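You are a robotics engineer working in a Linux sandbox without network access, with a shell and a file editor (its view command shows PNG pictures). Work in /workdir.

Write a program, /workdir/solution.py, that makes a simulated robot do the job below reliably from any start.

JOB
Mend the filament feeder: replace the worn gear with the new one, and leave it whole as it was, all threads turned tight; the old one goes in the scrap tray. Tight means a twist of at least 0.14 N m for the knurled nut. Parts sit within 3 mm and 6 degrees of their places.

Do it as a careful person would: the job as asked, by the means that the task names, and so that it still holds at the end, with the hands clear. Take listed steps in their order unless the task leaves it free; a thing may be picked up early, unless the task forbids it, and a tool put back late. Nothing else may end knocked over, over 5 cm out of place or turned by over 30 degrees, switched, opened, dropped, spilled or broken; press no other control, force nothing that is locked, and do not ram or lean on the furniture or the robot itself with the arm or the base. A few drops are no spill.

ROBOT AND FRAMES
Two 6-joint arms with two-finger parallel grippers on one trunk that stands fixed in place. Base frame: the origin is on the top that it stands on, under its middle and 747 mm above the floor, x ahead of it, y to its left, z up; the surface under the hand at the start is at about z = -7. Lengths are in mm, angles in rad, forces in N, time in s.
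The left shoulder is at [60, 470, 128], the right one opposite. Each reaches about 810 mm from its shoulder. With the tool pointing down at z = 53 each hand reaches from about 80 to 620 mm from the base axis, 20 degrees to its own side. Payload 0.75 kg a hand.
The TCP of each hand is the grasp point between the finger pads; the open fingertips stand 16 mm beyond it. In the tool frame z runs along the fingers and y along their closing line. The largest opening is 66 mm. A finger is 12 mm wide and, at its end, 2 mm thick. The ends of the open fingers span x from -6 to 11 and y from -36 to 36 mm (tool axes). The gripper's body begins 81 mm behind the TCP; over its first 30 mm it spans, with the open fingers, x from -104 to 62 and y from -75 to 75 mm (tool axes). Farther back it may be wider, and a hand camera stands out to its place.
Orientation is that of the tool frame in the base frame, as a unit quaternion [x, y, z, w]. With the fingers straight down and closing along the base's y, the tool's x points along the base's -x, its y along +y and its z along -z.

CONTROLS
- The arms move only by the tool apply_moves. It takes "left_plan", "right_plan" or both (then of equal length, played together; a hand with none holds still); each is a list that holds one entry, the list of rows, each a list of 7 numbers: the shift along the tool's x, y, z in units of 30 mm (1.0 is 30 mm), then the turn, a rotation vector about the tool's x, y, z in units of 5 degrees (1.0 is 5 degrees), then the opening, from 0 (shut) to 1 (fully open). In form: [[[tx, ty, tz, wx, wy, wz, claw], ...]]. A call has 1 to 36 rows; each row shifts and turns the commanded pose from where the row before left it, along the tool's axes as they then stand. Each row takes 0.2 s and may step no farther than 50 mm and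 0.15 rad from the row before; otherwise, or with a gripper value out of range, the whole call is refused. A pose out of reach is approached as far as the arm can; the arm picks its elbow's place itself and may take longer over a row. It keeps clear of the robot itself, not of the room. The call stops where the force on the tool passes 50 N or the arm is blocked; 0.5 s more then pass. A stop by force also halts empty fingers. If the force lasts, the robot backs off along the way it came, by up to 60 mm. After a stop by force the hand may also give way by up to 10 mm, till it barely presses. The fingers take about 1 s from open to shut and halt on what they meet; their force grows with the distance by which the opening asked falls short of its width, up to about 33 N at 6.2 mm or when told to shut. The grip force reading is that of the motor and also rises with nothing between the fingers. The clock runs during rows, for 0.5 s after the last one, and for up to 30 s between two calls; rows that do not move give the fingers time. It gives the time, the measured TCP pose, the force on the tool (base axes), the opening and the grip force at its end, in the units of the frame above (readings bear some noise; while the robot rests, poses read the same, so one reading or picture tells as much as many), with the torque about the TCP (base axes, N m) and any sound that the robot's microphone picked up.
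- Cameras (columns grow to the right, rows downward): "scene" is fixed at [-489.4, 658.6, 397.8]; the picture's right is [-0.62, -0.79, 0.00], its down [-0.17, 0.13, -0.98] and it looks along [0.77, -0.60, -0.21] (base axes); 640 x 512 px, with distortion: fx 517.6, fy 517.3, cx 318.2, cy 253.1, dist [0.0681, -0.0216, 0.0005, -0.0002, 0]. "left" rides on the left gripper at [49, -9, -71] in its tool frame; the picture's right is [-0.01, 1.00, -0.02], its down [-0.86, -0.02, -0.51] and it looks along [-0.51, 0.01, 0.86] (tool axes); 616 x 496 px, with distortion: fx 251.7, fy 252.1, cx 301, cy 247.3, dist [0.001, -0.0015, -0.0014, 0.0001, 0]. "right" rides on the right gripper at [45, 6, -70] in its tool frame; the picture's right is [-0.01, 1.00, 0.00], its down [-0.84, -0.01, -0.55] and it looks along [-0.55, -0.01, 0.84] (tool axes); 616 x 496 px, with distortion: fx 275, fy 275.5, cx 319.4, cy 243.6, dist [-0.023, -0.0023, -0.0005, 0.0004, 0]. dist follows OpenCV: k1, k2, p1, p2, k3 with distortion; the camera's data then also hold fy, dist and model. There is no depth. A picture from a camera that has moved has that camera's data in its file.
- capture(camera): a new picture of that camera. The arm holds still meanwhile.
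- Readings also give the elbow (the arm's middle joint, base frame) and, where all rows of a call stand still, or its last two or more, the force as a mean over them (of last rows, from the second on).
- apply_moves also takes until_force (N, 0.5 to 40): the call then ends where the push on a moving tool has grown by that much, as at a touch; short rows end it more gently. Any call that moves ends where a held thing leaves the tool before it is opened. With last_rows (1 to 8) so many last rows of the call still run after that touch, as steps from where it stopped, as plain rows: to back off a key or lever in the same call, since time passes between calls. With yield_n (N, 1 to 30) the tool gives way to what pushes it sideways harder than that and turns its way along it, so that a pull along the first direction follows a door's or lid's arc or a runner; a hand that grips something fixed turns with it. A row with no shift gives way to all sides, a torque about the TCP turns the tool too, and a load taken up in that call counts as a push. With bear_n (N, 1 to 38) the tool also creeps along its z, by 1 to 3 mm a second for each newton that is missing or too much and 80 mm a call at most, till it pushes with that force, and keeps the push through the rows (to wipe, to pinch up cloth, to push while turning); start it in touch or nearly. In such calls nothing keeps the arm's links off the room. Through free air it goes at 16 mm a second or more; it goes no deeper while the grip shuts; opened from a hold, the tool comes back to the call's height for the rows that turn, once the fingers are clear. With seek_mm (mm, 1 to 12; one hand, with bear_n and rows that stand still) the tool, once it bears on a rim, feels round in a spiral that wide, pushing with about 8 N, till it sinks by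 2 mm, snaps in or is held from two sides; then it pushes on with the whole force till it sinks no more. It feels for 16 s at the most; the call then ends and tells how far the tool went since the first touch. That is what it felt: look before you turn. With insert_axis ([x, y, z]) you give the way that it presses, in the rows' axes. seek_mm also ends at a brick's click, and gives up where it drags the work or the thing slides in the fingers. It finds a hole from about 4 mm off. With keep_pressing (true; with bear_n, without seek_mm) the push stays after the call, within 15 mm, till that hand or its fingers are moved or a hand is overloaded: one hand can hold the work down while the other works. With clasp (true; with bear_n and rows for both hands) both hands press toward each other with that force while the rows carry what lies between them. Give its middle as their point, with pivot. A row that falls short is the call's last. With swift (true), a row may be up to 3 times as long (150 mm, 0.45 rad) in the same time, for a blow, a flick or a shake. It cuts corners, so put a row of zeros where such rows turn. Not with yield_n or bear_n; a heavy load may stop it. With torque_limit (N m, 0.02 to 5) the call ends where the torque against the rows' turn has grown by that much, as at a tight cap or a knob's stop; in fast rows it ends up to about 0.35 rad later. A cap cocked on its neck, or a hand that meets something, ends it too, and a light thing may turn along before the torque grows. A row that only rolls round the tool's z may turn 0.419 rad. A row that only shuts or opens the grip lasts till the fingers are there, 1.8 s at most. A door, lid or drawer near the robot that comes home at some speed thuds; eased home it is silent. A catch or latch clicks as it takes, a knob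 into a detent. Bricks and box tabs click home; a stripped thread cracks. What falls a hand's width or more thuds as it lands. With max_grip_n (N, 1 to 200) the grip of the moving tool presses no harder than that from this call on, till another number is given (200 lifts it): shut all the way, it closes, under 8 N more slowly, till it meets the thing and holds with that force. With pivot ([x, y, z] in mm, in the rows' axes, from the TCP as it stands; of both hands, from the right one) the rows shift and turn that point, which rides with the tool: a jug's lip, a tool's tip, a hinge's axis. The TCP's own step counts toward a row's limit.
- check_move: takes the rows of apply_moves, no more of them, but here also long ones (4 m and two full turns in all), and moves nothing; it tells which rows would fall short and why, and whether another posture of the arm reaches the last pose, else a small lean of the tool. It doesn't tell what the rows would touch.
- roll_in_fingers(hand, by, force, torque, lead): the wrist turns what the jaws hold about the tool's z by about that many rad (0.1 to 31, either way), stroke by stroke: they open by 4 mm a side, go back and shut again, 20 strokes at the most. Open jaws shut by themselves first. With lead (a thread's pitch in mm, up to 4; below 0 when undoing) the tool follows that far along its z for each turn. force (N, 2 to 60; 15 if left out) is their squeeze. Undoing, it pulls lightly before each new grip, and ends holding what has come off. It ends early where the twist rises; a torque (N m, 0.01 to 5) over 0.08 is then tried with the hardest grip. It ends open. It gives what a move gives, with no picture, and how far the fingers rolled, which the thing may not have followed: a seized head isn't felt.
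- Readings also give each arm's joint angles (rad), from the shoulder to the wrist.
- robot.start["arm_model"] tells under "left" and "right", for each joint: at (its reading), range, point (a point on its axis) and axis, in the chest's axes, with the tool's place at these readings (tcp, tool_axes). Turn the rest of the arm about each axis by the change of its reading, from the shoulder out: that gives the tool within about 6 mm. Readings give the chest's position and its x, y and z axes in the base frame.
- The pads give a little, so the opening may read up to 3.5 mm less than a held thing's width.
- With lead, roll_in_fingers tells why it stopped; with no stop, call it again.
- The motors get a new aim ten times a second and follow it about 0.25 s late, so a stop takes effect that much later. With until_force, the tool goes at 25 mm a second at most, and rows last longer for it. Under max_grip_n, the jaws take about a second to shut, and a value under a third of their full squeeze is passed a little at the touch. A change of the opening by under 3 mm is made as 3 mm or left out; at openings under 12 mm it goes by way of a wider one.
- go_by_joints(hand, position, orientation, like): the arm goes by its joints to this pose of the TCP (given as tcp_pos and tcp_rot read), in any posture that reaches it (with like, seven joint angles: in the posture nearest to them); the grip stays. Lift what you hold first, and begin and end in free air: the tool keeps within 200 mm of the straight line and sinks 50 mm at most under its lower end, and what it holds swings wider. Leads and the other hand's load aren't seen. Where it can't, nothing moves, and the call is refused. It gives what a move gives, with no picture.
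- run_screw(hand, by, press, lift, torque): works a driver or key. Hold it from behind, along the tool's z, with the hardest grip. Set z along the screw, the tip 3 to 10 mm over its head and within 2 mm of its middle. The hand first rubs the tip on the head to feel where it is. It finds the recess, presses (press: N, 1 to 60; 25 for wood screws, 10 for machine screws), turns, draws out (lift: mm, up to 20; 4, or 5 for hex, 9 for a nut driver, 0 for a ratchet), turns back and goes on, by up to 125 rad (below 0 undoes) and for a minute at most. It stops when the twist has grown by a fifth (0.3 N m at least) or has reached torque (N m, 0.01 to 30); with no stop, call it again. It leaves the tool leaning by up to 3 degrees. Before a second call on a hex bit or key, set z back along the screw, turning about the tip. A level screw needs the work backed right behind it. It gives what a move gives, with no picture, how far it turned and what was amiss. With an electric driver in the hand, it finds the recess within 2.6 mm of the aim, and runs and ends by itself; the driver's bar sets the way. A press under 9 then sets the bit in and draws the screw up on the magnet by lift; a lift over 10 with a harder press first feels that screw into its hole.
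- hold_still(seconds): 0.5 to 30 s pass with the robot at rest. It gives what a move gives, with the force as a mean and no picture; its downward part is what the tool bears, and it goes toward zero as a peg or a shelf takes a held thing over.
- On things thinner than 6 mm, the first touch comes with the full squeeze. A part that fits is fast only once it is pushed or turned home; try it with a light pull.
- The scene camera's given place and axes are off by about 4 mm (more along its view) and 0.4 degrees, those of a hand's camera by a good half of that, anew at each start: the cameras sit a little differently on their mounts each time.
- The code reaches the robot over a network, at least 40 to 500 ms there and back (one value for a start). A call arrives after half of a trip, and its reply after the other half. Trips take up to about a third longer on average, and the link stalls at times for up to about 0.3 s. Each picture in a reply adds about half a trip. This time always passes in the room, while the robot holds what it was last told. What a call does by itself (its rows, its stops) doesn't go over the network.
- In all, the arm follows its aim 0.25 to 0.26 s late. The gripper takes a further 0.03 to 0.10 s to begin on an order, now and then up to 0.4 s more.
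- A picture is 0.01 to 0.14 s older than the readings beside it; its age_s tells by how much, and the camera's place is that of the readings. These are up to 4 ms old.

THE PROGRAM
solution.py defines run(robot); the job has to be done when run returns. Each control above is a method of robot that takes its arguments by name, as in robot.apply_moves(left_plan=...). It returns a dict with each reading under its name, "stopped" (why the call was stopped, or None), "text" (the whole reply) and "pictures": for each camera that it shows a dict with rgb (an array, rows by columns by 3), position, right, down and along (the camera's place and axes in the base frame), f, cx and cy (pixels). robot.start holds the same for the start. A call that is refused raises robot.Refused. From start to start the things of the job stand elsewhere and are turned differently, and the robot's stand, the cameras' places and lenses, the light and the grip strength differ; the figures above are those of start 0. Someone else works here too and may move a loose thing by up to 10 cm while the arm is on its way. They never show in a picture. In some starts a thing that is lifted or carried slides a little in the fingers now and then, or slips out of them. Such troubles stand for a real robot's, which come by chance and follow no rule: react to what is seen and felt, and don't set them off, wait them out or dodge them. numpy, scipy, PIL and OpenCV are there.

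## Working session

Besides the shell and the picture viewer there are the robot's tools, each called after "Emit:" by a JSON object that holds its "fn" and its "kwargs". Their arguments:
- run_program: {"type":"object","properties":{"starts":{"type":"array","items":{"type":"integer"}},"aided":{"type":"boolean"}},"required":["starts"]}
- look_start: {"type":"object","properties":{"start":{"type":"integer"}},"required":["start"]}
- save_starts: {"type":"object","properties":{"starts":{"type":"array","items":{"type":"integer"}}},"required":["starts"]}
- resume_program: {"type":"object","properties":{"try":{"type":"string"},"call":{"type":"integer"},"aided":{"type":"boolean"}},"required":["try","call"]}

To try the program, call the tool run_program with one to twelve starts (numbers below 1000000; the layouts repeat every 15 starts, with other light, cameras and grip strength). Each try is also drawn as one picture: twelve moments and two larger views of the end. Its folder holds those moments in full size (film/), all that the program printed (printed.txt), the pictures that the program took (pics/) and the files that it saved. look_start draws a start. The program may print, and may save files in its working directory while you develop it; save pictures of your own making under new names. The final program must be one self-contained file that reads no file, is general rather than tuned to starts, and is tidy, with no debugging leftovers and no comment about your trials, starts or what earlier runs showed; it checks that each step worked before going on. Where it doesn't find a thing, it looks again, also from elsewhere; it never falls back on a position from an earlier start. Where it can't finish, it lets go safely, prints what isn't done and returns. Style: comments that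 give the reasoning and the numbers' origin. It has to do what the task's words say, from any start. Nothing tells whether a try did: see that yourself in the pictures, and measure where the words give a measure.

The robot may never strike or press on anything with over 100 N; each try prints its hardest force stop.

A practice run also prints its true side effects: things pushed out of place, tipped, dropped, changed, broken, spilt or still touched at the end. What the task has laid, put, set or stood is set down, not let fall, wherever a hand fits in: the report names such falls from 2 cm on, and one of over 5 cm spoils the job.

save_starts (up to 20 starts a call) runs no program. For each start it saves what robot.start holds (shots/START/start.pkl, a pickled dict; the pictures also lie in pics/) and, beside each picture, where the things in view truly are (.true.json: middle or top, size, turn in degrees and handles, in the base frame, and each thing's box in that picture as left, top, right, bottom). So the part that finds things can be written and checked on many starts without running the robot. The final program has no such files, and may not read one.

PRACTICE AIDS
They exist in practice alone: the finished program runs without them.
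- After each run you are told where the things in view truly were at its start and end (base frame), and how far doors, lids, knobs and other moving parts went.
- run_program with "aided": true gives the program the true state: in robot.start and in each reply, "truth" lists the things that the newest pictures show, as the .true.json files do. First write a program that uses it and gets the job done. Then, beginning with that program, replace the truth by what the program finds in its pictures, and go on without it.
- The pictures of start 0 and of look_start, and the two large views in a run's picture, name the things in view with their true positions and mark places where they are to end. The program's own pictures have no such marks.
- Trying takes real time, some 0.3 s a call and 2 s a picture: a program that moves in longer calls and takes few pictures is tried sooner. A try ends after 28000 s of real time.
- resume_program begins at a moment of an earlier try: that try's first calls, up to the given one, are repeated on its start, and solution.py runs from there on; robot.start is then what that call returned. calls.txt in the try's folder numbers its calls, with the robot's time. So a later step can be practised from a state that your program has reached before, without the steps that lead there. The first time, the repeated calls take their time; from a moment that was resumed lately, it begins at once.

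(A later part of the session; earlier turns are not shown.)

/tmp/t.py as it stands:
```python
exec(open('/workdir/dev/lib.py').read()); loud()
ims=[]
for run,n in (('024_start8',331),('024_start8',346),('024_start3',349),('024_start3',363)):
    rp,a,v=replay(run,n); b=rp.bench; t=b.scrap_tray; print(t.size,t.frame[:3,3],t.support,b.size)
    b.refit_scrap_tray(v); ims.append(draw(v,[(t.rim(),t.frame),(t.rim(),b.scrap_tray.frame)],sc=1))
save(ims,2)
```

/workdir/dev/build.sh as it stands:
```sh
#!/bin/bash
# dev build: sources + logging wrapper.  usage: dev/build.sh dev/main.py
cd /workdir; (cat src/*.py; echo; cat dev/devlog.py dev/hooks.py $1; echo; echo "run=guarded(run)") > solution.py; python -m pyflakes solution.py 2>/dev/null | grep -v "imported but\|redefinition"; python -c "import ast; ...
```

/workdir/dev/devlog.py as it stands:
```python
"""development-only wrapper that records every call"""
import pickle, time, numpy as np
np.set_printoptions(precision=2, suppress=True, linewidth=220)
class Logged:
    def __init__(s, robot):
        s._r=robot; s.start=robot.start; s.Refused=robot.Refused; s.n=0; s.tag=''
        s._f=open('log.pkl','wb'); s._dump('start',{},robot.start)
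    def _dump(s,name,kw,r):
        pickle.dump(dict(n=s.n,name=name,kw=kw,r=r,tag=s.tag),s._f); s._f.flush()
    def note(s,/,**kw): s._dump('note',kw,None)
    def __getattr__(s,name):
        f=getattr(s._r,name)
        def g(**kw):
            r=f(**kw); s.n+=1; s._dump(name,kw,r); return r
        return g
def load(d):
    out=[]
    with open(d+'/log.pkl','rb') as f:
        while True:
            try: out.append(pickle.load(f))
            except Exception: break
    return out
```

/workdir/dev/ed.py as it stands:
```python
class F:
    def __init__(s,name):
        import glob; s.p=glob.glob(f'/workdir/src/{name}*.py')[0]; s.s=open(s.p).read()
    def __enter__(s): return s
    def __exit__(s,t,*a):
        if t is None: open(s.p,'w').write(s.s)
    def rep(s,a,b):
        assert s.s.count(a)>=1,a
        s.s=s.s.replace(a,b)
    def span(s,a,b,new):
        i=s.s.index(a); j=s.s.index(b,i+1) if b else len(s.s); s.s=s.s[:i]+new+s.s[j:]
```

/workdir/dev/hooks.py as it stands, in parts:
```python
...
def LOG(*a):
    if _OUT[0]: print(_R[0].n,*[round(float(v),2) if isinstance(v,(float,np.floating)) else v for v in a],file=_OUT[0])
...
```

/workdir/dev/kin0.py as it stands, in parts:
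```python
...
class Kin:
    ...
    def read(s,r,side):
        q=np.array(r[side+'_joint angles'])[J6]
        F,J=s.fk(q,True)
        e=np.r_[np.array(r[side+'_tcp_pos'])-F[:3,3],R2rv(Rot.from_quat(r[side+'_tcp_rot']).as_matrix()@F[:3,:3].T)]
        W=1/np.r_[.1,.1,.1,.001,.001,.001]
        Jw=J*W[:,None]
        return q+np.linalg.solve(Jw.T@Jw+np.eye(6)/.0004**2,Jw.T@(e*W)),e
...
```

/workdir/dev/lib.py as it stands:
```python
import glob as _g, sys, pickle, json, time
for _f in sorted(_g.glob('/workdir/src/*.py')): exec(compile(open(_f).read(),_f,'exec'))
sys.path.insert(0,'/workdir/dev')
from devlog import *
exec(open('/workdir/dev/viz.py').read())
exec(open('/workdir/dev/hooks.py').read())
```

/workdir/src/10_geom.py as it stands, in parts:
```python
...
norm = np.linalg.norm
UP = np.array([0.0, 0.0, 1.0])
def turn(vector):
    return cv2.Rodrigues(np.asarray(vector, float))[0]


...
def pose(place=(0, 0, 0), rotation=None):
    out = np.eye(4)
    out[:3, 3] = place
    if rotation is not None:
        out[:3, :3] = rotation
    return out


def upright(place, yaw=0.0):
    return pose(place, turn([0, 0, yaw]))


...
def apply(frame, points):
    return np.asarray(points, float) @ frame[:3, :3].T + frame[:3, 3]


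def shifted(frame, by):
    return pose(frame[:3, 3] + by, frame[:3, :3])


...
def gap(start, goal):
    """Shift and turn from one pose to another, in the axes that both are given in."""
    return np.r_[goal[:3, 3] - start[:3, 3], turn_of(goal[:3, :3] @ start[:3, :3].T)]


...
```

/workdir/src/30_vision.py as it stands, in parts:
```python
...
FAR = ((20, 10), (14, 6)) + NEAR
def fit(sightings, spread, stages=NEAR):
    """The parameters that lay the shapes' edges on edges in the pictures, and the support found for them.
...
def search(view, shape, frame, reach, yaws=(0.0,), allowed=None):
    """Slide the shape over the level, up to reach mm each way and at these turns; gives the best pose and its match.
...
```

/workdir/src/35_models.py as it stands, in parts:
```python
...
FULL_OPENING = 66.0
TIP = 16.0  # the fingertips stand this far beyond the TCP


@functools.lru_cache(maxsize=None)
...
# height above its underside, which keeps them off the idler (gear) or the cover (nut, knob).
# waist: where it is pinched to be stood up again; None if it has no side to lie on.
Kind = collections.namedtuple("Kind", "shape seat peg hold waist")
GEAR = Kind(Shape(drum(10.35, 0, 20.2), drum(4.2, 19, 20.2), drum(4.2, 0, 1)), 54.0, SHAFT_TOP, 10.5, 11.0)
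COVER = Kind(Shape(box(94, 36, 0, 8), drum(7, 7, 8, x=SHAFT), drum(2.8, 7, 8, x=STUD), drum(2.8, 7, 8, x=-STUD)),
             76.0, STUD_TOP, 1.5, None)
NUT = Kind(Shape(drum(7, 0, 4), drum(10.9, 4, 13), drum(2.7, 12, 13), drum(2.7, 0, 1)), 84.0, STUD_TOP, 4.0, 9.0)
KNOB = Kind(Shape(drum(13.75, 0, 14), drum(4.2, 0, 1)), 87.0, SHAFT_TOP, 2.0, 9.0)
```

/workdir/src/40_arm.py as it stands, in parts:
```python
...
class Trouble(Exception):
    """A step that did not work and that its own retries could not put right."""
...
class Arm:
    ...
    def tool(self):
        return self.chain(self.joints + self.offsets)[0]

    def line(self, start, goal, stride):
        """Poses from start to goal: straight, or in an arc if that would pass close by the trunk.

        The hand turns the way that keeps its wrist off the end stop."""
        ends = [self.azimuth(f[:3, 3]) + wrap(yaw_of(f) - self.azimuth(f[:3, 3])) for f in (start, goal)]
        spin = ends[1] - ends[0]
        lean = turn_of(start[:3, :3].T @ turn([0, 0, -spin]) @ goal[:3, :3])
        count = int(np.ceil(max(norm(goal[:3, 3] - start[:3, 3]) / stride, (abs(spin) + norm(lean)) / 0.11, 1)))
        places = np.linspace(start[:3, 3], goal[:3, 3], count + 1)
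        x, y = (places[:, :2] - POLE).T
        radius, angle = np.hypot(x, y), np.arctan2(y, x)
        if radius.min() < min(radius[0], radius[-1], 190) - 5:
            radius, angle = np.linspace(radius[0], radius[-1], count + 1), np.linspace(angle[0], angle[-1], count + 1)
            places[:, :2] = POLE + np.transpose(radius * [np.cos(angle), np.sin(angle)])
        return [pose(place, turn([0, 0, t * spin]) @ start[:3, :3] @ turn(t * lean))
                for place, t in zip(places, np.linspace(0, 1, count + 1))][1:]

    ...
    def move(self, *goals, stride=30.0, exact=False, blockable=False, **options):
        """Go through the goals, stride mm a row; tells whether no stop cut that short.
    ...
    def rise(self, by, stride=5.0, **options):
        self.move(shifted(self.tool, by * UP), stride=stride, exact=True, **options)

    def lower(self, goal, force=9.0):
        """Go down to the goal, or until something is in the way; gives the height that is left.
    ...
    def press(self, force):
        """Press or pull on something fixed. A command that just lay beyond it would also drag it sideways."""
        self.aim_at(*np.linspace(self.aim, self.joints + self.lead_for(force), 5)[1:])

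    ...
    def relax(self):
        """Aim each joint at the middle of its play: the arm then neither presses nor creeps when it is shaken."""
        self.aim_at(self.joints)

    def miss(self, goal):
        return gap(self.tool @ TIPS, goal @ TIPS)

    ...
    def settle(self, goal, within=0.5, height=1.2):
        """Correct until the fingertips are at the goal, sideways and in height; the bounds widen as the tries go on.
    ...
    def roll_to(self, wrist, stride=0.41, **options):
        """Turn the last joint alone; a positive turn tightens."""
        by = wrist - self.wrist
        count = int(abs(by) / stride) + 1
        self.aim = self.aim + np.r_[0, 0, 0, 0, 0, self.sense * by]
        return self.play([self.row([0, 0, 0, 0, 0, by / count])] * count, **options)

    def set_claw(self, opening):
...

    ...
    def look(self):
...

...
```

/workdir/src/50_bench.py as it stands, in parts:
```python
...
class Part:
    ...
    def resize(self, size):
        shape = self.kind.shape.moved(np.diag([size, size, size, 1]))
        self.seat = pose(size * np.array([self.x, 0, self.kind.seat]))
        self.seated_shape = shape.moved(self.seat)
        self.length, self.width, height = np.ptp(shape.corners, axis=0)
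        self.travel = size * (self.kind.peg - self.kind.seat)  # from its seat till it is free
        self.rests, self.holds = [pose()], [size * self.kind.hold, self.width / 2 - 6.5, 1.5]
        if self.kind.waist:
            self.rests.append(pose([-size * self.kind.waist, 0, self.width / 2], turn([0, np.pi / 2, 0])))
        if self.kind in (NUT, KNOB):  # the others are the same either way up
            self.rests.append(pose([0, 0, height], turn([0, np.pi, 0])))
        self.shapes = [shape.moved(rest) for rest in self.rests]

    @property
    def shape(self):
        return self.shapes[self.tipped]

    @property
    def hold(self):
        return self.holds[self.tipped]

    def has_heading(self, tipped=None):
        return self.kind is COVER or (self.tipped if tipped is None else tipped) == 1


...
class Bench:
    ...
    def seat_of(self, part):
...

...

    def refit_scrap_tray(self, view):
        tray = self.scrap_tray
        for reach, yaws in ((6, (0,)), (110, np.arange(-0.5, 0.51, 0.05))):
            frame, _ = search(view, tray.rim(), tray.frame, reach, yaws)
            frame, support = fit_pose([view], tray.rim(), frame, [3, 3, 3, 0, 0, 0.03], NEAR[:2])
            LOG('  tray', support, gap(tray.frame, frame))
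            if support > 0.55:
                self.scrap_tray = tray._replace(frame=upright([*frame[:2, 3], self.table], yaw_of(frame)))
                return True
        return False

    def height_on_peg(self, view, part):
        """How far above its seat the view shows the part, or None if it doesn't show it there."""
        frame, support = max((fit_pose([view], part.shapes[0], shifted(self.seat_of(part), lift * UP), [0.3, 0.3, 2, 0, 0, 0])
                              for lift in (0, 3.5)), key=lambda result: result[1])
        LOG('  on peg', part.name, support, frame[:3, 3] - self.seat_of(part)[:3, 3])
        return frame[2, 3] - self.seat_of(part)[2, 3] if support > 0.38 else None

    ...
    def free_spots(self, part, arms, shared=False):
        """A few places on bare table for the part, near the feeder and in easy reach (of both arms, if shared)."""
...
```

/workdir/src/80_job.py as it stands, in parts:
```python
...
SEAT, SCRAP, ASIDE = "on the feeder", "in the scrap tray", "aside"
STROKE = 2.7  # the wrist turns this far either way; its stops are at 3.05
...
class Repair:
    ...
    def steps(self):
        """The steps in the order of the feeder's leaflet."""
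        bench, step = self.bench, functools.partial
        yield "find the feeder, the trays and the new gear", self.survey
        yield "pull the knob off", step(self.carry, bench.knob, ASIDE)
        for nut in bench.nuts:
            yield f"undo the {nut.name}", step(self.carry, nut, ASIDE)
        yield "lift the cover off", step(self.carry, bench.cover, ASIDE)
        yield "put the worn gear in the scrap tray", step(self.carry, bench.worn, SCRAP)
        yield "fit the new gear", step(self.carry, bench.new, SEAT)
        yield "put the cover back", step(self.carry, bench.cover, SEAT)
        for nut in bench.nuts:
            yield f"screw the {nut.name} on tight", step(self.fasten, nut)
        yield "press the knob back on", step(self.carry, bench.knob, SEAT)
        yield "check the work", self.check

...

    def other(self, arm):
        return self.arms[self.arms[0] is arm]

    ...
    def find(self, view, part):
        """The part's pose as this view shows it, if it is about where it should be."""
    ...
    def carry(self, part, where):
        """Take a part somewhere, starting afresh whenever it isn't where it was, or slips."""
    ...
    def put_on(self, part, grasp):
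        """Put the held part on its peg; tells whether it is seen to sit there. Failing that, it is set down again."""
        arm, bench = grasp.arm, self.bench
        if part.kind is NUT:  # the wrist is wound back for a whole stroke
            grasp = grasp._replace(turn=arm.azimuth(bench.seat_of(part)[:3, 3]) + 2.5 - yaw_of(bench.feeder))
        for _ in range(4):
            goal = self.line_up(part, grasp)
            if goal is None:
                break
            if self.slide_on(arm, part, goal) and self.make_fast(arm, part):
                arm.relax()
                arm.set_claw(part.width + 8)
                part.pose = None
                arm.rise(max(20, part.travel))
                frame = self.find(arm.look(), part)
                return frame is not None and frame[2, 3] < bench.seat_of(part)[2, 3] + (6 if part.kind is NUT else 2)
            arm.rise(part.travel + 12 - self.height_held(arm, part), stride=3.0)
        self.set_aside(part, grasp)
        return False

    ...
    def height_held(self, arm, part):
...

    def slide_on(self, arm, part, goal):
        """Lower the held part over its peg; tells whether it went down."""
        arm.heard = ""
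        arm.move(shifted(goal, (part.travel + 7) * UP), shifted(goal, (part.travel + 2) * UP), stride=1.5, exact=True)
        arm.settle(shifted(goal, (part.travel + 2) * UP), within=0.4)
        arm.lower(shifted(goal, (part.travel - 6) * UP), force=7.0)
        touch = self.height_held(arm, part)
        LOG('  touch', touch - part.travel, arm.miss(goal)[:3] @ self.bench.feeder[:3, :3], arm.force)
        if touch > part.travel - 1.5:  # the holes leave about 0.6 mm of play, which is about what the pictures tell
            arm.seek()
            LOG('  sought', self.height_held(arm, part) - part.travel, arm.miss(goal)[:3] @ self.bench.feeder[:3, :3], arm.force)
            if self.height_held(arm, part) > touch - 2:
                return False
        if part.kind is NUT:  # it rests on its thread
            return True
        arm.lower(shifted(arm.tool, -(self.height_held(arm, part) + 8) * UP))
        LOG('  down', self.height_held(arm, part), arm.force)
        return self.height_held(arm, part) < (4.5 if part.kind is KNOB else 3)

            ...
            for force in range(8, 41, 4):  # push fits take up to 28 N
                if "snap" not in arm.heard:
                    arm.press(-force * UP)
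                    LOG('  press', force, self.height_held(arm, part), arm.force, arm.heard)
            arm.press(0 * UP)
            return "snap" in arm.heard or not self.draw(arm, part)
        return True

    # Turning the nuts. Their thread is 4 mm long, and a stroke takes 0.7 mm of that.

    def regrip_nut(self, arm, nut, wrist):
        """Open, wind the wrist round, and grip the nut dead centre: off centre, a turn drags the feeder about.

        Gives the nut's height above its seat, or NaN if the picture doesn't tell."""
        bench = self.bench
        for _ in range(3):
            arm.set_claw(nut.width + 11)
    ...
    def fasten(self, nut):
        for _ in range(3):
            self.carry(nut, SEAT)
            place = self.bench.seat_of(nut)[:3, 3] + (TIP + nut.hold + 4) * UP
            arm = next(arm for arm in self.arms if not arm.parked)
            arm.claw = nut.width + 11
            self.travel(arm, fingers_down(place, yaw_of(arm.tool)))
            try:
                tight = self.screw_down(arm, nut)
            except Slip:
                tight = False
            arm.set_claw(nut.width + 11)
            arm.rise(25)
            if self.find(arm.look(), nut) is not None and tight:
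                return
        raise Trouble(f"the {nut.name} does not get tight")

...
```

View /tmp/a.png

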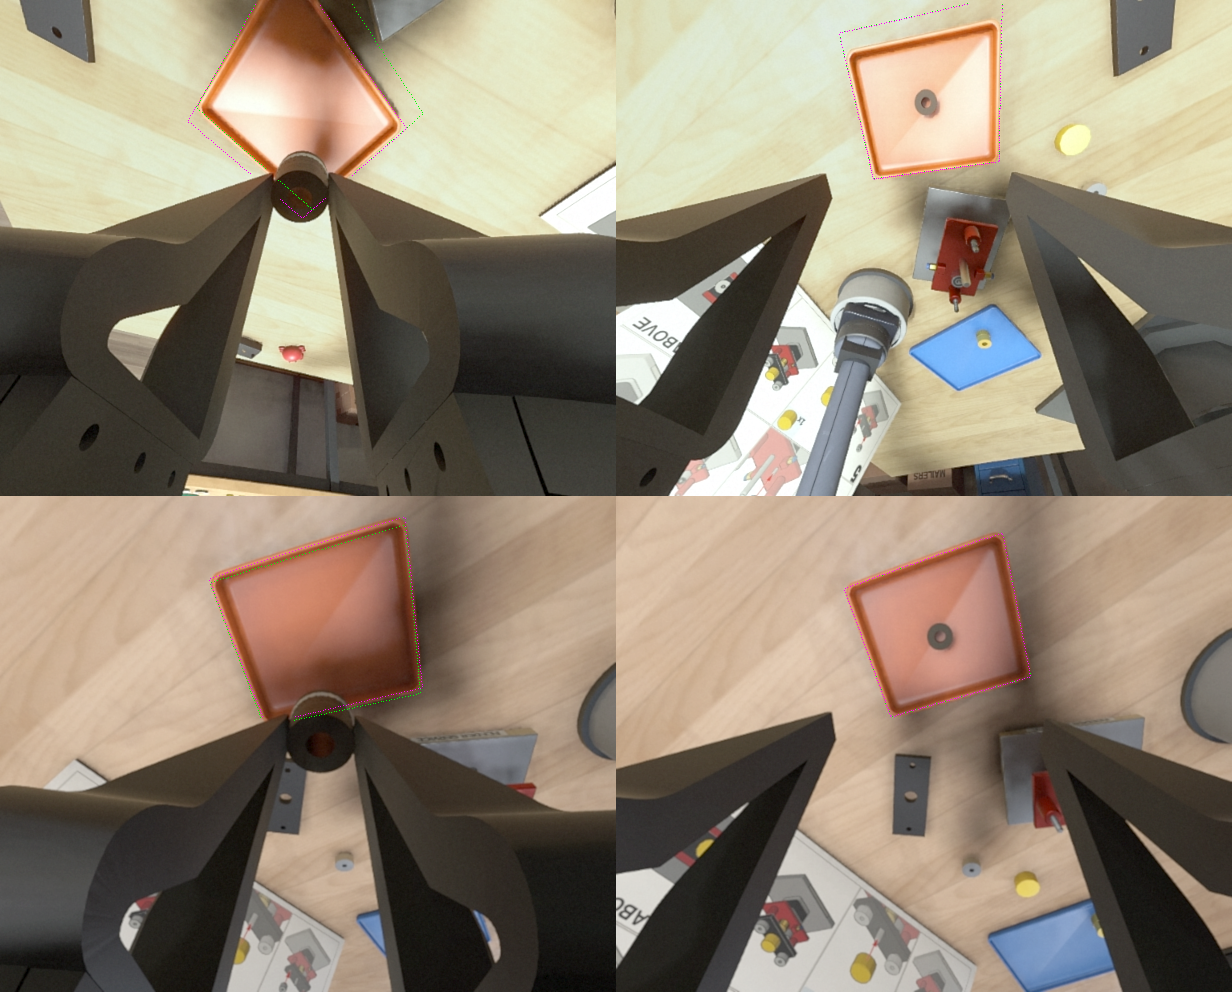

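```bash
cd /workdir && cat > /tmp/e.py <<'EOF'
exec(open('/workdir/dev/ed.py').read())
with F('50') as f:
    f.span('    def refit_scrap_tray','    def height_on_peg','''    def refit_scrap_tray(self, view):
        """Tells whether the view shows the tray. Its size is fitted too, since slanting views overrate that."""
        tray, rim = self.scrap_tray, self.scrap_tray.rim()
        for reach, yaws in ((6, (0,)), (110, np.arange(-0.6, 0.61, 0.06))):
            frame, _ = search(view, rim, tray.frame, reach, yaws)
            x, support = fit(lambda x: [(view, rim, frame @ upright([*x[:2], 0], x[2]) @ np.diag([*(1 + x[3:]), 1, 1]))],
                             [8, 8, 0.05, 0.06, 0.06], FAR[:4])
            LOG('  tray', support, gap(tray.frame, frame)[:2], x)
            if support > 0.6:
                self.scrap_tray = tray._replace(frame=frame @ upright([*x[:2], 0], x[2]), size=tray.size * (1 + x[3:]))
                return True
        return False

''')
with F('80') as f:
    f.rep('''step(self.carry, bench.knob, SEAT)''','self.fit_knob')
    f.span('''            if self.slide_on(arm, part, goal) and''','''            arm.rise(part.travel + 12''','''            if self.slide_on(arm, part, goal):
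                if part.kind is NUT:  # a first stroke starts it on its thread
                    arm.press(-2 * UP)
                    arm.roll_to(STROKE)
                arm.relax()
                arm.set_claw(part.width + 8)
                part.pose = None
                arm.rise(max(20, part.travel))
                frame = self.find(arm.look(), part)
                return frame is not None and frame[2, 3] < bench.seat_of(part)[2, 3] + part.kind.proud + 2
''')
    f.span('''        return self.height_held(arm, part) < (4.5''','''    # Turning the nuts''','''        return self.height_held(arm, part) < part.kind.proud + 3

    def fit_knob(self):
        """Pressed in a grip, the knob would slide between the pads, so the shut fingertips push on its top."""
        knob = self.bench.knob
        for _ in range(3):
            self.carry(knob, SEAT)
            arm = self.arm_at_work
            top = apply(self.bench.seat_of(knob), knob.height * UP)
            on_top = shifted(arm.tool, top - apply(arm.tool, TIP_MIDDLE))
            arm.set_claw(0)
            arm.move(shifted(on_top, 4 * UP), stride=1.5, exact=True)
            arm.settle(shifted(on_top, 4 * UP), within=1.0, height=2.0)
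            arm.lower(shifted(on_top, -2 * UP))
            for force in range(8, 41, 4):  # push fits take up to 28 N
                if not arm.heard_snap:
                    arm.press(-force * UP)
                    LOG('  press', force, arm.miss(on_top)[:3], arm.force, arm.heard)
            arm.press(0 * UP)
            arm.rise(25)
            if arm.heard_snap:
                return
        raise Trouble("the knob does not snap home")

''')
    f.rep("arm = next(arm for arm in self.arms if not arm.parked)\n","arm = self.arm_at_work\n")
    f.rep('''    def other(self''','''    @property
    def arm_at_work(self):
        return next(arm for arm in self.arms if not arm.parked)

    def other(self''')
with F('35') as f:
    f.rep('''beyond the TCP
''','''beyond the TCP
TIP_MIDDLE = [3.2, 0, TIP]
''')
    f.rep('''"shape seat peg hold waist"''','''"shape seat peg hold waist proud"''')
    f.rep('''no side to lie on.
''','''no side to lie on.
# proud: how far above its seat it rests until it is screwed or pressed home.
''')
    f.rep('10.5, 11.0)','10.5, 11.0, 0.0)'); f.rep('1.5, None)','1.5, None, 0.0)'); f.rep('4.0, 9.0)','4.0, 9.0, 4.2)'); f.rep('2.0, 9.0)','2.0, 9.0, 1.5)')
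with F('50') as f:
    f.rep('self.length, self.width, height = ','self.length, self.width, self.height = '); f.rep('pose([0, 0, height], turn([0, np.pi','pose([0, 0, self.height], turn([0, np.pi')
with F('40') as f:
    f.rep('''    def line(self''','''    @property
    def heard_snap(self):
        """A push fit snaps as it goes home, and pops as it comes off."""
        return self.heard.rfind("snap") > self.heard.rfind("pop")

    def line(self''')
EOF
python /tmp/e.py; python /tmp/t.py
cat > dev/inject.py <<'EOF'
# dev: drop parts on their way, to exercise the recovery
_rng=[None]; _drops=collections.Counter()
_take0=Repair.take
def _take(self,part,grasp):
    ok=_take0(self,part,grasp); arm=grasp.arm
    if _rng[0] is None: _rng[0]=np.random.default_rng(int(abs(self.bench.feeder[0,3])*1000))
    if ok and _drops[part.name]<1 and _rng[0].random()<P_DROP:
        _drops[part.name]+=1
        arm.rise(max(self.bench.table+140-arm.tool[2,3],1),stride=12.)
        c=self.bench.feeder[:3,3]; d=arm.tool[:3,3]-c; d[2]=0
        if norm(d)<60: d=next(self.bench.free_spots(part,[arm]))[0][:3,3]-arm.tool[:3,3]; d[2]=0
        else: d=-d
        t=_rng[0].uniform(0.1,0.9); arm.move(shifted(arm.tool,d*t),stride=16.)
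        arm.set_claw(arm.opening+10); arm.set_claw(0); LOG('INJECTED DROP',part.name,t); raise Slip
    return ok
Repair.take=_take
_hunt0=Repair.hunt
def _hunt(self,part):
    try: _hunt0(self,part)
    finally:
        a=self.arm_at_work; r=a.robot.capture(camera=a.side)
        LOG('HUNTED',part.name,part.tipped,None if part.pose is None else part.pose[:3,3],[(np.round(t['centre']),t['yaw'],t['tilt']) for t in r['truth'] if part.name.split()[-1] in t['name'] and 'centre' in t])
Repair.hunt=_hunt
P_DROP=0.3
EOF
dev/build.sh dev/inject.py
```

```text
[116.41 126.37] [249.52   8.14 -11.59] 0.9260308 0.9574030309613973
   tray 0.55 [0. 0.] [-2.08 -0.73 -0.01  0.06 -0.03]
   tray 0.72 [12.18  6.96] [-6.3  -1.29 -0.02 -0.1  -0.03]
[116.41 126.37] [262.96  15.66 -11.7 ] 0.9260308 0.9574030309613973
   tray 0.85 [0. 0.] [-5.64 -0.26 -0.   -0.11 -0.03]
[106.24 122.44] [ 222.66 -159.7    -9.16] 0.97443867 0.9835871761980942
   tray 0.75 [-1.45 -1.45] [-1.28  0.18  0.02  0.03 -0.  ]
[106.24 122.44] [ 221.72 -162.03   -9.62] 0.97443867 0.9835871761980942
   tray 0.79 [0. 0.] [-0.06  0.06 -0.   -0.   -0.01]
```

Emit:
{"fn": "run_program", "kwargs": {"starts": [4,6,7,9], "aided": true}}

```text
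start 4: the program ran to its end; ended at 1452 s after 780 calls; force stops 0; side effects: none; picture: runs/025_start4/film.png
truly, at the start (base frame, mm): feeder body middle [151.0, 99.0, 38.0], turned 81.0 degrees; idler bearing middle [148.0, 82.0, 49.0], turned 81.0 degrees; new gear middle [95.0, -96.0, 5.0], turned -50.0 degrees; feeder cover middle [151.0, 99.0, 69.0], turned 81.0 degrees; knurled nut middle [145.0, 63.0, 79.0], turned 81.0 degrees; knurled nut middle [156.0, 135.0, 79.0], turned -17.0 degrees; feed knob middle [151.0, 101.0, 82.0], turned 81.0 degrees; worn gear middle [151.0, 101.0, 53.0], turned 81.0 degrees; clicker case middle [169.0, 601.0, 3.0], turned 176.0 degrees; scrap tray middle [35.0, 276.0, 1.0], turned 98.0 degrees
truly, at the end (base frame, mm): feeder body middle [141.0, 104.0, 38.0], turned 61.0 degrees; idler bearing middle [133.0, 88.0, 49.0], turned 61.0 degrees; new gear middle [142.0, 106.0, 53.0], turned -78.0 degrees; feeder cover middle [141.0, 103.0, 69.0], turned 61.0 degrees; knurled nut middle [124.0, 72.0, 79.0], turned -166.0 degrees; knurled nut middle [159.0, 136.0, 79.0], turned -173.0 degrees; feed knob middle [142.0, 106.0, 82.0], turned 62.0 degrees; worn gear middle [35.0, 273.0, 5.0], turned 82.0 degrees; scrap tray top [35.0, 276.0, -4.0], turned 98.0 degrees; clicker case middle [169.0, 601.0, 3.0], turned 176.0 degrees; scrap tray middle [35.0, 276.0, 1.0], turned 98.0 degrees

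start 6: the program ran to its end; ended at 1220 s after 606 calls; force stops 0; side effects: none; picture: runs/025_start6/film.png
truly, at the start (base frame, mm): feeder body middle [152.0, 5.0, 36.0], turned -24.0 degrees; idler bearing middle [137.0, 12.0, 47.0], turned -24.0 degrees; new gear middle [211.0, 192.0, 4.0], turned 82.0 degrees; feeder cover middle [152.0, 5.0, 66.0], turned -24.0 degrees; knurled nut middle [120.0, 19.0, 77.0], turned 121.0 degrees; knurled nut middle [185.0, -10.0, 76.0], turned -24.0 degrees; feed knob middle [154.0, 4.0, 79.0], turned -24.0 degrees; worn gear middle [154.0, 4.0, 51.0], turned -24.0 degrees; scrap tray top [271.0, -137.0, -6.0], turned -77.0 degrees; scrap tray middle [271.0, -137.0, 1.0], turned -77.0 degrees; parts tray middle [252.0, 219.0, -4.0], turned -80.0 degrees; leaflet middle [521.0, 61.0, 123.0], turned -72.0 degrees; clicker case middle [214.0, -410.0, 2.0], turned -23.0 degrees
truly, at the end (base frame, mm): feeder body middle [147.0, 1.0, 36.0], turned -20.0 degrees; idler bearing middle [130.0, 7.0, 47.0], turned -20.0 degrees; new gear middle [211.0, 192.0, 4.0], turned 82.0 degrees; feeder cover middle [105.0, -103.0, -6.0], turned -13.0 degrees; knurled nut middle [56.0, -29.0, -4.0], turned 90.0 degrees; knurled nut middle [96.0, -41.0, -4.0], turned 88.0 degrees; feed knob middle [275.0, 88.0, -3.0], turned -16.0 degrees; worn gear middle [270.0, -135.0, 4.0], turned 41.0 degrees; scrap tray top [271.0, -137.0, -6.0], turned -77.0 degrees; scrap tray middle [271.0, -137.0, 1.0], turned -77.0 degrees; leaflet middle [521.0, 61.0, 123.0], turned -72.0 degrees; clicker case middle [214.0, -410.0, 2.0], turned -23.0 degrees; parts tray middle [252.0, 219.0, -4.0], turned -80.0 degrees
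Stopped: the right arm can't reach [ 288. -106.  299.]. Not done: fit the new gear; put the cover back; screw the first nut on tight; screw the second nut on tight; press the knob back on; check the work.

start 7: the program ran to its end; ended at 2483 s after 1197 calls; force stops 0; side effects: none; picture: runs/025_start7/film.png
truly, at the start (base frame, mm): feeder body middle [196.0, 55.0, 43.0], turned -171.0 degrees; idler bearing middle [215.0, 58.0, 54.0], turned -171.0 degrees; new gear middle [268.0, -82.0, 9.0], turned -75.0 degrees; feeder cover middle [196.0, 55.0, 74.0], turned -171.0 degrees; knurled nut middle [234.0, 61.0, 85.0], turned -171.0 degrees; feed knob middle [194.0, 55.0, 88.0], turned -171.0 degrees; worn gear middle [194.0, 55.0, 58.0], turned -171.0 degrees; scrap tray top [34.0, 174.0, -2.0], turned 137.0 degrees; parts tray middle [256.0, -156.0, 0.0], turned 125.0 degrees; scrap tray middle [34.0, 174.0, 4.0], turned 137.0 degrees
truly, at the end (base frame, mm): feeder body middle [196.0, 56.0, 43.0], turned -174.0 degrees; idler bearing middle [214.0, 57.0, 54.0], turned -174.0 degrees; new gear middle [194.0, 55.0, 58.0], turned 80.0 degrees; feeder cover middle [196.0, 55.0, 74.0], turned -174.0 degrees; knurled nut middle [247.0, 244.0, 3.0], turned 61.0 degrees; knurled nut middle [158.0, 52.0, 85.0], turned 22.0 degrees; feed knob middle [301.0, 90.0, 2.0], turned -78.0 degrees; worn gear middle [35.0, 173.0, 8.0], turned 92.0 degrees; scrap tray top [34.0, 174.0, -2.0], turned 137.0 degrees; parts tray middle [257.0, -157.0, 0.0], turned 124.0 degrees
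Stopped: the second nut is nowhere to be seen. Not done: screw the second nut on tight; press the knob back on; check the work.

start 9: the program ran to its end; ended at 1699 s after 861 calls; force stops 0; side effects: none; picture: runs/025_start9/film.png
truly, at the start (base frame, mm): feeder body middle [317.0, -67.0, 38.0], turned -50.0 degrees; idler bearing middle [305.0, -53.0, 49.0], turned -50.0 degrees; new gear middle [192.0, 120.0, 4.0], turned -16.0 degrees; feeder cover middle [317.0, -67.0, 69.0], turned -50.0 degrees; knurled nut middle [292.0, -39.0, 80.0], turned 171.0 degrees; knurled nut middle [341.0, -95.0, 79.0], turned 54.0 degrees; feed knob middle [318.0, -69.0, 82.0], turned -50.0 degrees; worn gear middle [318.0, -69.0, 53.0], turned -50.0 degrees; scrap tray top [228.0, -288.0, -6.0], turned -70.0 degrees; parts tray middle [235.0, 132.0, -5.0], turned -94.0 degrees; leaflet middle [545.0, -114.0, 123.0], turned -84.0 degrees; scrap tray middle [228.0, -288.0, 0.0], turned -70.0 degrees; toy crab middle [334.0, -534.0, 2.0], turned -29.0 degrees
truly, at the end (base frame, mm): feeder body middle [310.0, -77.0, 38.0], turned -64.0 degrees; idler bearing middle [302.0, -61.0, 49.0], turned -64.0 degrees; new gear middle [311.0, -79.0, 53.0], turned 168.0 degrees; feeder cover middle [309.0, -77.0, 68.0], turned -64.0 degrees; knurled nut middle [294.0, -44.0, 79.0], turned -164.0 degrees; knurled nut middle [326.0, -111.0, 79.0], turned 122.0 degrees; feed knob middle [311.0, -79.0, 82.0], turned -80.0 degrees; worn gear middle [227.0, -290.0, 4.0], turned -132.0 degrees; scrap tray top [228.0, -288.0, -6.0], turned -70.0 degrees; scrap tray middle [228.0, -288.0, 0.0], turned -70.0 degrees; toy crab middle [334.0, -534.0,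 2.0], turned -29.0 degrees; clicker case middle [244.0, -558.0, 0.0], turned -46.0 degrees; parts tray middle [235.0, 133.0, -5.0], turned -94.0 degrees; leaflet middle [554.0, -113.0, 123.0], turned -84.0 degrees
```

```bash
cd /workdir; for s in 4 6 7 9; do echo "== $s"; grep -h "INJECT\|HUNTED\|guess\|identify\|=== carry.* [12]$\|FAILED\|CRASH\|not lowered\|snap\|no plan" runs/025_start$s/out.txt | sed 's/array(//g' | cut -c1-150; done; grep -A22 TROUBLE runs/025_start6/out.txt | grep "line" | sed 's/.*line//' | tr '\n' ' '
```

```text
== 4
41   guess new gear 0.86 [ 91.82 -97.55  -9.7 ]
56   identify new gear 0 0.75 [ 91.6  -99.72  -5.19] -0.0 [(70, 0), (70, 0), (69, 0), (10, 1), (9, 1), (23, 1), (23, 1), (15, 1), (15, 1)]
57 HUNTED new gear 0 [ 91.6  -99.72  -5.19] [([ 95., -96.,   5.]), -50.0, 0), ([151., 101.,  53.]), 81.0, 0)]
184 INJECTED DROP first nut 0.47
188   guess first nut 0.5 [175.16 122.18   1.31]
197   identify first nut 0 0.23 [164.36 136.43  -0.3 ] -0.0 [(-14, 0), (-14, 0), (-18, 1), (-16, 1), (-19, 1), (-22, 1), (-19, 2), (-31, 2)]
201   guess first nut 0.53 [305.76  56.35  -9.19]
215   identify first nut 1 0.69 [307.31  57.65 -12.83] 51.25 [(8, 0), (-2, 0), (-15, 0), (54, 1), (29, 1), (54, 1), (28, 1), (-20, 1), (-11, 1), (5, 2
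216 HUNTED first nut 1 [307.31  57.65 -12.83] [([145.,  64.,  79.]), 82.0, 0), ([309.,  57.,   2.]), 141.0, 90)]
438 === carry first nut on the feeder 1
771     ! left  {'heard': 'snap'}
771   press 24 [-0.13  0.86  0.73] [ 0.4 -4.5 30.2] snap
== 6
40   guess new gear 0.81 [209.04 193.52  -7.89]
54   identify new gear 0 0.73 [209.07 194.25  -3.9 ] -0.0 [(66, 0), (66, 0), (66, 0), (15, 1), (15, 1), (8, 1), (7, 1), (2, 1), (2, 1)]
55 HUNTED new gear 0 [209.07 194.25  -3.9 ] [([211., 192.,   4.]), 82.0, 0), ([154.,   4.,  51.]), -24.0, 0)]
190 INJECTED DROP first nut 0.58
194   guess first nut 0.6 [235.89 -80.46  -7.81]
208   identify first nut 1 0.35 [253.96 -82.39  -9.4 ] 101.78 [(-41, 0), (-41, 0), (-43, 0), (-13, 1), (-22, 1), (-10, 1), (-24, 1), (-10, 1), (-16, 1
212   guess first nut 0.53 [ 99.5  -34.     2.41]
226   identify first nut 0 0.67 [ 98.92 -32.96 -10.61] -0.0 [(40, 0), (41, 0), (-20, 0), (-18, 1), (-19, 1), (-19, 1), (-15, 1), (-36, 1), (-36, 1), (
227 HUNTED first nut 0 [ 98.92 -32.96 -10.61] [([118.,  20.,  77.]), 120.0, 0), ([ 99., -34.,  -4.]), 80.0, 0)]
318 INJECTED DROP second nut 0.73
322   guess second nut 0.66 [ 57.2  -29.91  -7.4 ]
336   identify second nut 0 0.66 [ 56.96 -28.87 -10.94] -0.0 [(48, 0), (48, 0), (48, 0), (-17, 1), (-19, 1), (-14, 1), (-18, 1), (-33, 1), (-42, 1), (
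337 HUNTED second nut 0 [ 56.96 -28.87 -10.94] [([ 56., -29.,  -4.]), 90.0, 0), ([ 96., -41.,  -4.]), 87.0, 0)]
355 INJECTED DROP cover 0.16
371   guess cover 0.31 [252.01 -52.99  -7.77]
385   identify cover 0 0.24 [261.48 -66.6   -7.03] 13.77 [(-95, 0), (-94, 0), (-91, 0), (-92, 0), (-85, 0), (-86, 0)]
389   guess cover 0.58 [106.56 -99.25  -7.77]
403   identify cover 0 0.64 [ 105.97 -102.39   -9.6 ] -12.87 [(108, 0), (127, 0), (108, 0), (127, 0), (108, 0), (127, 0)]
404 HUNTED cover 0 [ 105.97 -102.39   -9.6 ] [([ 105., -103.,   -6.]), -13.0, 180)]
423 INJECTED DROP worn gear 0.4
427   guess worn gear 0.48 [179.52  14.13  41.42]
438   identify worn gear 1 0.28 [194.98   1.37  41.2 ] -98.11 [(-23, 0), (-32, 0), (-29, 0), (-14, 1), (-13, 1), (-17, 1), (-17, 1), (-34, 1), (-33, 1
442   guess worn gear 0.51 [207.02  -2.51   2.89]
456   identify worn gear 0 0.63 [207.34  -6.02   4.17] -0.0 [(41, 0), (40, 0), (40, 0), (5, 1), (5, 1), (5, 1), (4, 1), (5, 1), (5, 1)]
457 HUNTED worn gear 0 [207.34  -6.02   4.17] [([211., 192.,   4.]), 82.0, 0), ([207.,  -8.,  13.]), -19.0, 0)]
464   not lowered, or not seen [-0.36 -0.67  0.77]
468   guess worn gear 0.43 [179.52  14.13  41.42]
479   identify worn gear 1 0.24 [192.06  -2.05  44.29] 46.13 [(-22, 0), (-37, 0), (-28, 0), (-19, 1), (-21, 1), (-23, 1), (-20, 1), (-34, 1), (-32, 1)
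483   guess worn gear 0.49 [ 202.   -118.79   -7.33]
497   identify worn gear 1 0.31 [ 217.16 -108.07   -4.8 ] 16.54 [(-36, 0), (-39, 0), (-32, 0), (-16, 1), (-17, 1), (-30, 1), (-30, 1), (-22, 1), (-19,
501   guess worn gear 0.45 [207.19   2.36  -7.33]
515   identify worn gear 0 0.61 [207.35  -6.04   4.38] -0.0 [(37, 0), (37, 0), (33, 0), (5, 1), (5, 1), (5, 1), (5, 1), (7, 1), (8, 1)]
516 HUNTED worn gear 0 [207.35  -6.04   4.38] [([211., 192.,   4.]), 82.0, 0), ([207.,  -8.,  13.]), -19.0, 0)]
525   guess worn gear 0.46 [175.02  19.4    2.89]
539   identify worn gear 1 0.3 [192.52   9.1    4.25] -105.16 [(-46, 0), (-43, 0), (-41, 0), (-30, 1), (-32, 1), (-16, 1), (-16, 1), (-28, 1), (-28, 1
543   guess worn gear 0.48 [ 202.21 -120.76   -7.33]
557   identify worn gear 1 0.33 [ 217.19 -107.89   -5.37] 14.89 [(-35, 0), (-38, 0), (-34, 0), (-12, 1), (-13, 1), (-33, 1), (-32, 1), (-13, 1), (-14,
561   guess worn gear 0.45 [207.35   2.55  -7.33]
575   identify worn gear 0 0.63 [207.36  -6.07   4.4 ] -0.0 [(40, 0), (6, 0), (40, 0), (7, 1), (6, 1), (8, 1), (8, 1), (-17, 1), (3, 1)]
576 HUNTED worn gear 0 [207.36  -6.07   4.4 ] [([211., 192.,   4.]), 82.0, 0), ([207.,  -8.,  13.]), -19.0, 0)]
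== 7
41   guess new gear 0.86 [263.75 -82.55  -5.2 ]
55   identify new gear 0 0.75 [262.07 -84.29  -1.47] -0.0 [(67, 0), (67, 0), (67, 0), (15, 1), (16, 1), (15, 1), (16, 1), (12, 1), (11, 1)]
56 HUNTED new gear 0 [262.07 -84.29  -1.47] [([268., -82.,   9.]), -75.0, 0), ([194.,  55.,  58.]), -171.0, 0)]
96 INJECTED DROP knob 0.64
101   guess knob 0.78 [297.14  89.69  -4.84]
115   identify knob 2 0.73 [297.46  89.48  -6.  ] -0.0 [(43, 0), (43, 0), (43, 0), (-11, 1), (-9, 1), (-17, 1), (-13, 1), (-13, 1), (-10, 1), (61, 2),
116 HUNTED knob 2 [297.46  89.48  -6.  ] [([301.,  90.,   2.]), -78.0, 180)]
307 INJECTED DROP second nut 0.27
312   guess second nut 0.53 [253.07  72.1   -5.15]
326   identify second nut 1 0.29 [253.86  77.43 -10.91] 46.64 [(-29, 0), (-36, 0), (-44, 0), (-18, 1), (-23, 1), (-31, 1), (-29, 1), (-41, 1), (-32, 1
330   guess second nut 0.4 [113.   165.47  -5.15]
344   identify second nut 1 0.44 [ 99.68 172.03  -7.76] 137.72 [(-1, 0), (-1, 0), (-2, 0), (7, 1), (2, 1), (6, 1), (7, 1), (7, 1), (2, 1), (-2, 2), (-
348   guess second nut 0.38 [256.62  46.37  -5.15]
362   identify second nut 1 0.3 [263.    50.   -13.17] 10.41 [(-34, 0), (-26, 0), (-30, 0), (-14, 1), (-27, 1), (-20, 1), (-25, 1), (-33, 1), (-33, 1)
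366   guess second nut 0.62 [ 45.06 -29.39  -5.15]
376   identify second nut 1 0.41 [ 31.96 -43.26  -6.57] 99.15 [(-13, 0), (-9, 0), (-1, 1), (-3, 1), (2, 1), (-1, 1), (-15, 2), (-15, 2)]
380   guess second nut 0.53 [246.25 236.62  -5.15]
394   identify second nut 0 0.53 [243.86 244.86  -6.  ] -0.0 [(22, 0), (22, 0), (22, 0), (-14, 1), (-2, 1), (-27, 1), (-10, 1), (-2, 1), (-10, 1), (8,
395 HUNTED second nut 0 [243.86 244.86  -6.  ] [([247., 244.,   3.]), 61.0, 44), ([308., 156.,   1.]), -54.0, 0)]
473 INJECTED DROP new gear 0.12
477   guess new gear 0.72 [ 312.37 -139.79   -4.96]
491   identify new gear 0 0.72 [ 310.62 -142.2    -0.88] -0.0 [(59, 0), (60, 0), (59, 0), (19, 1), (19, 1), (17, 1), (16, 1), (18, 1), (19, 1)]
492 HUNTED new gear 0 [ 310.62 -142.2    -0.88] [([ 318., -140.,    9.]), 135.0, 180), ([ 35., 173.,   8.]), 92.0, 0)]
701   not lowered, or not seen [-0.58 -0.4   2.06]
705   guess second nut 0.57 [245.33 244.91  -5.2 ]
719   identify second nut 0 0.5 [243.8  244.83  -5.85] -0.0 [(18, 0), (18, 0), (18, 0), (-18, 1), (-10, 1), (-19, 1), (-16, 1), (7, 1), (-15, 1), (5, 
720 HUNTED second nut 0 [243.8  244.83  -5.85] [([247., 244.,   3.]), 61.0, 44)]
729   guess second nut 0.54 [245.69 244.83  -5.2 ]
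743   identify second nut 0 0.51 [243.71 244.84  -6.2 ] -0.0 [(20, 0), (21, 0), (21, 0), (-20, 1), (-7, 1), (-20, 1), (-15, 1), (10, 1), (-14, 1), (8,
744 HUNTED second nut 0 [243.71 244.84  -6.2 ] [([247., 244.,   3.]), 61.0, 44)]
753   guess second nut 0.54 [245.6  244.84  -5.2 ]
767   identify second nut 0 0.51 [243.77 244.75  -6.2 ] -0.0 [(20, 0), (20, 0), (20, 0), (-18, 1), (-10, 1), (-20, 1), (-15, 1), (8, 1), (-14, 1), (5,
768 HUNTED second nut 0 [243.77 244.75  -6.2 ] [([247., 244.,   3.]), 61.0, 44)]
777   guess second nut 0.54 [243.77 244.75  -5.2 ]
791   identify second nut 0 0.51 [243.77 244.76  -5.93] -0.0 [(20, 0), (20, 0), (20, 0), (1, 1), (-31, 1), (-21, 1), (-16, 1), (5, 1), (-14, 1), (6, 2
792 HUNTED second nut 0 [243.77 244.76  -5.93] [([247., 244.,   3.]), 61.0, 44)]
801   guess second nut 0.55 [245.66 244.76  -5.2 ]
815   identify second nut 0 0.51 [243.78 244.83  -5.69] -0.0 [(19, 0), (19, 0), (19, 0), (-16, 1), (-11, 1), (-16, 1), (-16, 1), (4, 1), (-13, 1), (4,
816 HUNTED second nut 0 [243.78 244.83  -5.69] [([247., 244.,   3.]), 61.0, 44)]
825   guess second nut 0.53 [245.67 244.83  -5.2 ]
839   identify second nut 0 0.51 [243.62 244.74  -5.87] -0.0 [(19, 0), (19, 0), (19, 0), (-19, 1), (-6, 1), (-17, 1), (-14, 1), (8, 1), (-13, 1), (7, 
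840 HUNTED second nut 0 [243.62 244.74  -5.87] [([247., 244.,   3.]), 61.0, 44)]
849   guess second nut 0.56 [245.52 244.74  -5.2 ]
863   identify second nut 0 0.52 [243.86 244.95  -5.96] -0.0 [(20, 0), (20, 0), (20, 0), (-19, 1), (-10, 1), (-17, 1), (-11, 1), (3, 1), (-14, 1), (6,
864 HUNTED second nut 0 [243.86 244.95  -5.96] [([247., 244.,   3.]), 61.0, 44)]
872   not lowered, or not seen [-0.08 -0.33 -0.36]
876   guess second nut 0.54 [245.13 245.33  -5.2 ]
890   identify second nut 0 0.5 [243.81 244.85  -6.  ] -0.0 [(18, 0), (18, 0), (18, 0), (-18, 1), (-7, 1), (-19, 1), (-18, 1), (-6, 1), (-13, 1), (4, 
894   guess second nut 0.46 [168.3  368.97  -5.2 ]
908   identify second nut 1 0.27 [171.5  376.74  -8.2 ] 177.55 [(-34, 0), (-46, 0), (-41, 0), (-22, 1), (-38, 1), (-38, 1), (-43, 1), (-21, 1), (-42, 
912   guess second nut 0.43 [140.8  360.81  -5.2 ]
926   identify second nut 1 0.37 [156.18 368.07 -11.02] -90.5 [(-28, 0), (-27, 0), (-30, 0), (-26, 1), (-20, 1), (-10, 1), (-25, 1), (-11, 1), (-5, 1)
930   guess second nut 0.58 [55.85 -3.2  -5.2 ]
941   identify second nut 0 0.31 [ 47.12 -14.75  -7.65] -0.0 [(-11, 0), (-11, 0), (-12, 1), (-11, 1), (-15, 1), (-25, 1), (-19, 2), (-12, 2)]
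945   guess second nut 0.53 [ 47.84 363.79  -5.2 ]
960   identify second nut 1 0.38 [ 38.48 368.36 -19.86] -94.98 [(-26, 0), (-18, 0), (-30, 0), (-5, 1), (-14, 1), (-5, 1), (-13, 1), (-5, 1), (-4, 1), 
965   guess second nut 0.5 [ 62.17 128.55  -5.2 ]
980   identify second nut 1 0.4 [ 48.62 123.59  -4.28] 128.6 [(-28, 0), (-33, 0), (-30, 0), (0, 1), (-11, 1), (0, 1), (-9, 1), (-12, 1), (-8, 1), (-45
984   guess second nut 0.56 [223.27  84.91  -5.2 ]
998   identify second nut 0 0.19 [214.16  96.06  -8.64] -0.0 [(-32, 0), (-43, 0), (-55, 0), (-47, 1), (-53, 1), (-43, 1), (-33, 1), (-48, 1), (-59, 1)
1002   guess second nut 0.6 [ 86.53 362.6   -5.2 ]
1016   identify second nut 1 0.38 [ 77.25 374.21 -11.37] 91.57 [(-30, 0), (-29, 0), (-29, 0), (-5, 1), (-18, 1), (-17, 1), (-11, 1), (-15, 1), (-12, 1
1020   guess second nut 0.41 [519.72  53.41  -5.2 ]
1037   identify second nut 1 0.27 [506.46  69.24  -3.89] -140.38 [(-35, 0), (-36, 0), (-47, 0), (-49, 1), (-25, 1), (-31, 1), (-48, 1), (-29, 1), (-31
1041   guess second nut 0.47 [ 169.01 -131.36   -5.2 ]
1055   identify second nut 1 0.46 [ 164.63 -123.02   -3.28] 125.04 [(-9, 0), (-16, 0), (-16, 0), (10, 1), (3, 1), (-9, 1), (0, 1), (11, 1), (6, 1), (-
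1059   guess second nut 0.61 [ 51.9  -41.59  -5.2 ]
1073   identify second nut 1 0.41 [ 36.07 -43.67  -9.53] -68.87 [(-9, 0), (-5, 0), (-15, 0), (-13, 1), (-10, 1), (-7, 1), (-7, 1), (-7, 1), (2, 1), (-
1078   guess second nut 0.58 [ 260.33 -240.08   -5.2 ]
1092   identify second nut 1 0.41 [ 247.62 -244.96   -6.3 ] 123.96 [(-21, 0), (-23, 0), (-26, 0), (-3, 1), (-3, 1), (2, 1), (2, 1), (-14, 1), (-5, 1),
1096   guess second nut 0.49 [-134.47   51.5    -5.2 ]
1108   identify second nut 1 0.46 [-150.36   37.63   -2.54] -139.11 [(-7, 0), (-7, 0), (-7, 0), (9, 1), (-3, 1), (9, 1), (-3, 1), (9, 1), (10, 1), (-1
1111   guess second nut 0.51 [-181.52  316.99   -5.2 ]
1126   identify second nut 1 0.35 [-199.02  323.05   -7.99] -59.13 [(-41, 0), (-33, 0), (-27, 0), (-41, 1), (-38, 1), (-10, 1), (-9, 1), (-44, 1), (-5
1130   guess second nut 0.49 [ 21.36 361.06  -5.2 ]
1144   identify second nut 1 0.42 [ 27.5  373.23  -7.38] 89.99 [(-24, 0), (-26, 0), (-24, 0), (3, 1), (-3, 1), (-10, 1), (-11, 1), (-4, 1), (-25, 1), 
1148   guess second nut 0.66 [ 25.29 -49.94  -5.2 ]
1157   identify second nut 1 0.4 [ 40.45 -37.22  -7.24] 143.12 [(-18, 0), (-4, 0), (1, 1), (-1, 1), (-4, 1), (-5, 1), (-31, 2), (-22, 2)]
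1161   guess second nut 0.51 [ -11.61 -171.03   -5.2 ]
1175   identify second nut 1 0.39 [ -19.89 -161.43   -7.78] -146.12 [(-11, 0), (-9, 0), (-18, 0), (-3, 1), (-3, 1), (-33, 1), (-31, 1), (-18, 1), (-17
1179   guess second nut 0.44 [  56.   -268.67   -5.2 ]
1194   identify second nut 1 0.43 [  53.4  -273.91   -7.09] 117.23 [(-14, 0), (-14, 0), (-16, 0), (-1, 1), (-4, 1), (-11, 1), (-17, 1), (6, 1), (-15, 
1195 HUNTED second nut 0 [241.35 247.23  -5.66] [([247., 244.,   3.]), 61.0, 44)]
== 9
41   guess new gear 0.89 [196.65 113.54  -8.91]
55   identify new gear 0 0.73 [196.07 114.75  -4.65] -0.0 [(61, 0), (61, 0), (60, 0), (5, 1), (5, 1), (2, 1), (3, 1), (3, 1), (3, 1)]
56 HUNTED new gear 0 [196.07 114.75  -4.65] [([192., 120.,   4.]), -16.0, 0), ([318., -69.,  53.]), -50.0, 0)]
160 INJECTED DROP first nut 0.17
177   guess first nut 0.53 [ 440.19 -135.92   -8.21]
191   identify first nut 1 0.68 [ 442.37 -137.17  -12.53] 81.27 [(15, 0), (-1, 0), (21, 0), (7, 1), (10, 1), (17, 1), (5, 1), (59, 1), (39, 1), (23, 2
192 HUNTED first nut 1 [ 442.37 -137.17  -12.53] [([293., -40.,  80.]), 170.0, 0), ([ 440., -135.,    1.]), 171.0, 90)]
349 INJECTED DROP new gear 0.42
354   guess new gear 0.67 [328.73 -19.15   1.81]
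368   identify new gear 1 0.25 [329.12 -32.64   5.89] 48.39 [(-40, 0), (-40, 0), (-39, 0), (-31, 1), (-36, 1), (-22, 1), (-23, 1), (-33, 1), (-31, 1)]
372   guess new gear 0.64 [240.19 -19.4   -8.89]
386   identify new gear 1 0.72 [241.44 -19.29  -8.1 ] 89.81 [(14, 0), (13, 0), (15, 0), (59, 1), (59, 1), (59, 1), (59, 1), (59, 1), (59, 1)]
387 HUNTED new gear 1 [241.44 -19.29  -8.1 ] [([239., -16.,   1.]), 0.0, 90), ([ 227., -290.,    4.]), -132.0, 0)]
387 === carry new gear on the feeder 1
463 === carry first nut on the feeder 1
463   no plan
490 === carry first nut on the feeder 1
801 INJECTED DROP knob 0.45
805   guess knob 0.79 [234.13 -82.71  -8.92]
819   identify knob 0 0.73 [233.41 -83.36 -10.62] -0.0 [(43, 0), (44, 0), (43, 0), (-18, 1), (-25, 1), (-26, 1), (-33, 1), (-14, 1), (-25, 1), (24, 2)
820 HUNTED knob 0 [233.41 -83.36 -10.62] [([231., -79.,  -3.]), -16.0, 0)]
841     ! right stopped in row 6 (right hand): the force on the tool changed by as much as was asked; the commanded pose now l {'heard': 'snap'}
 1786, in run  1423, in carry  1852, in _take  1469, in take  1340, in travel  1088, in park  595, in move  557, in plan 
```

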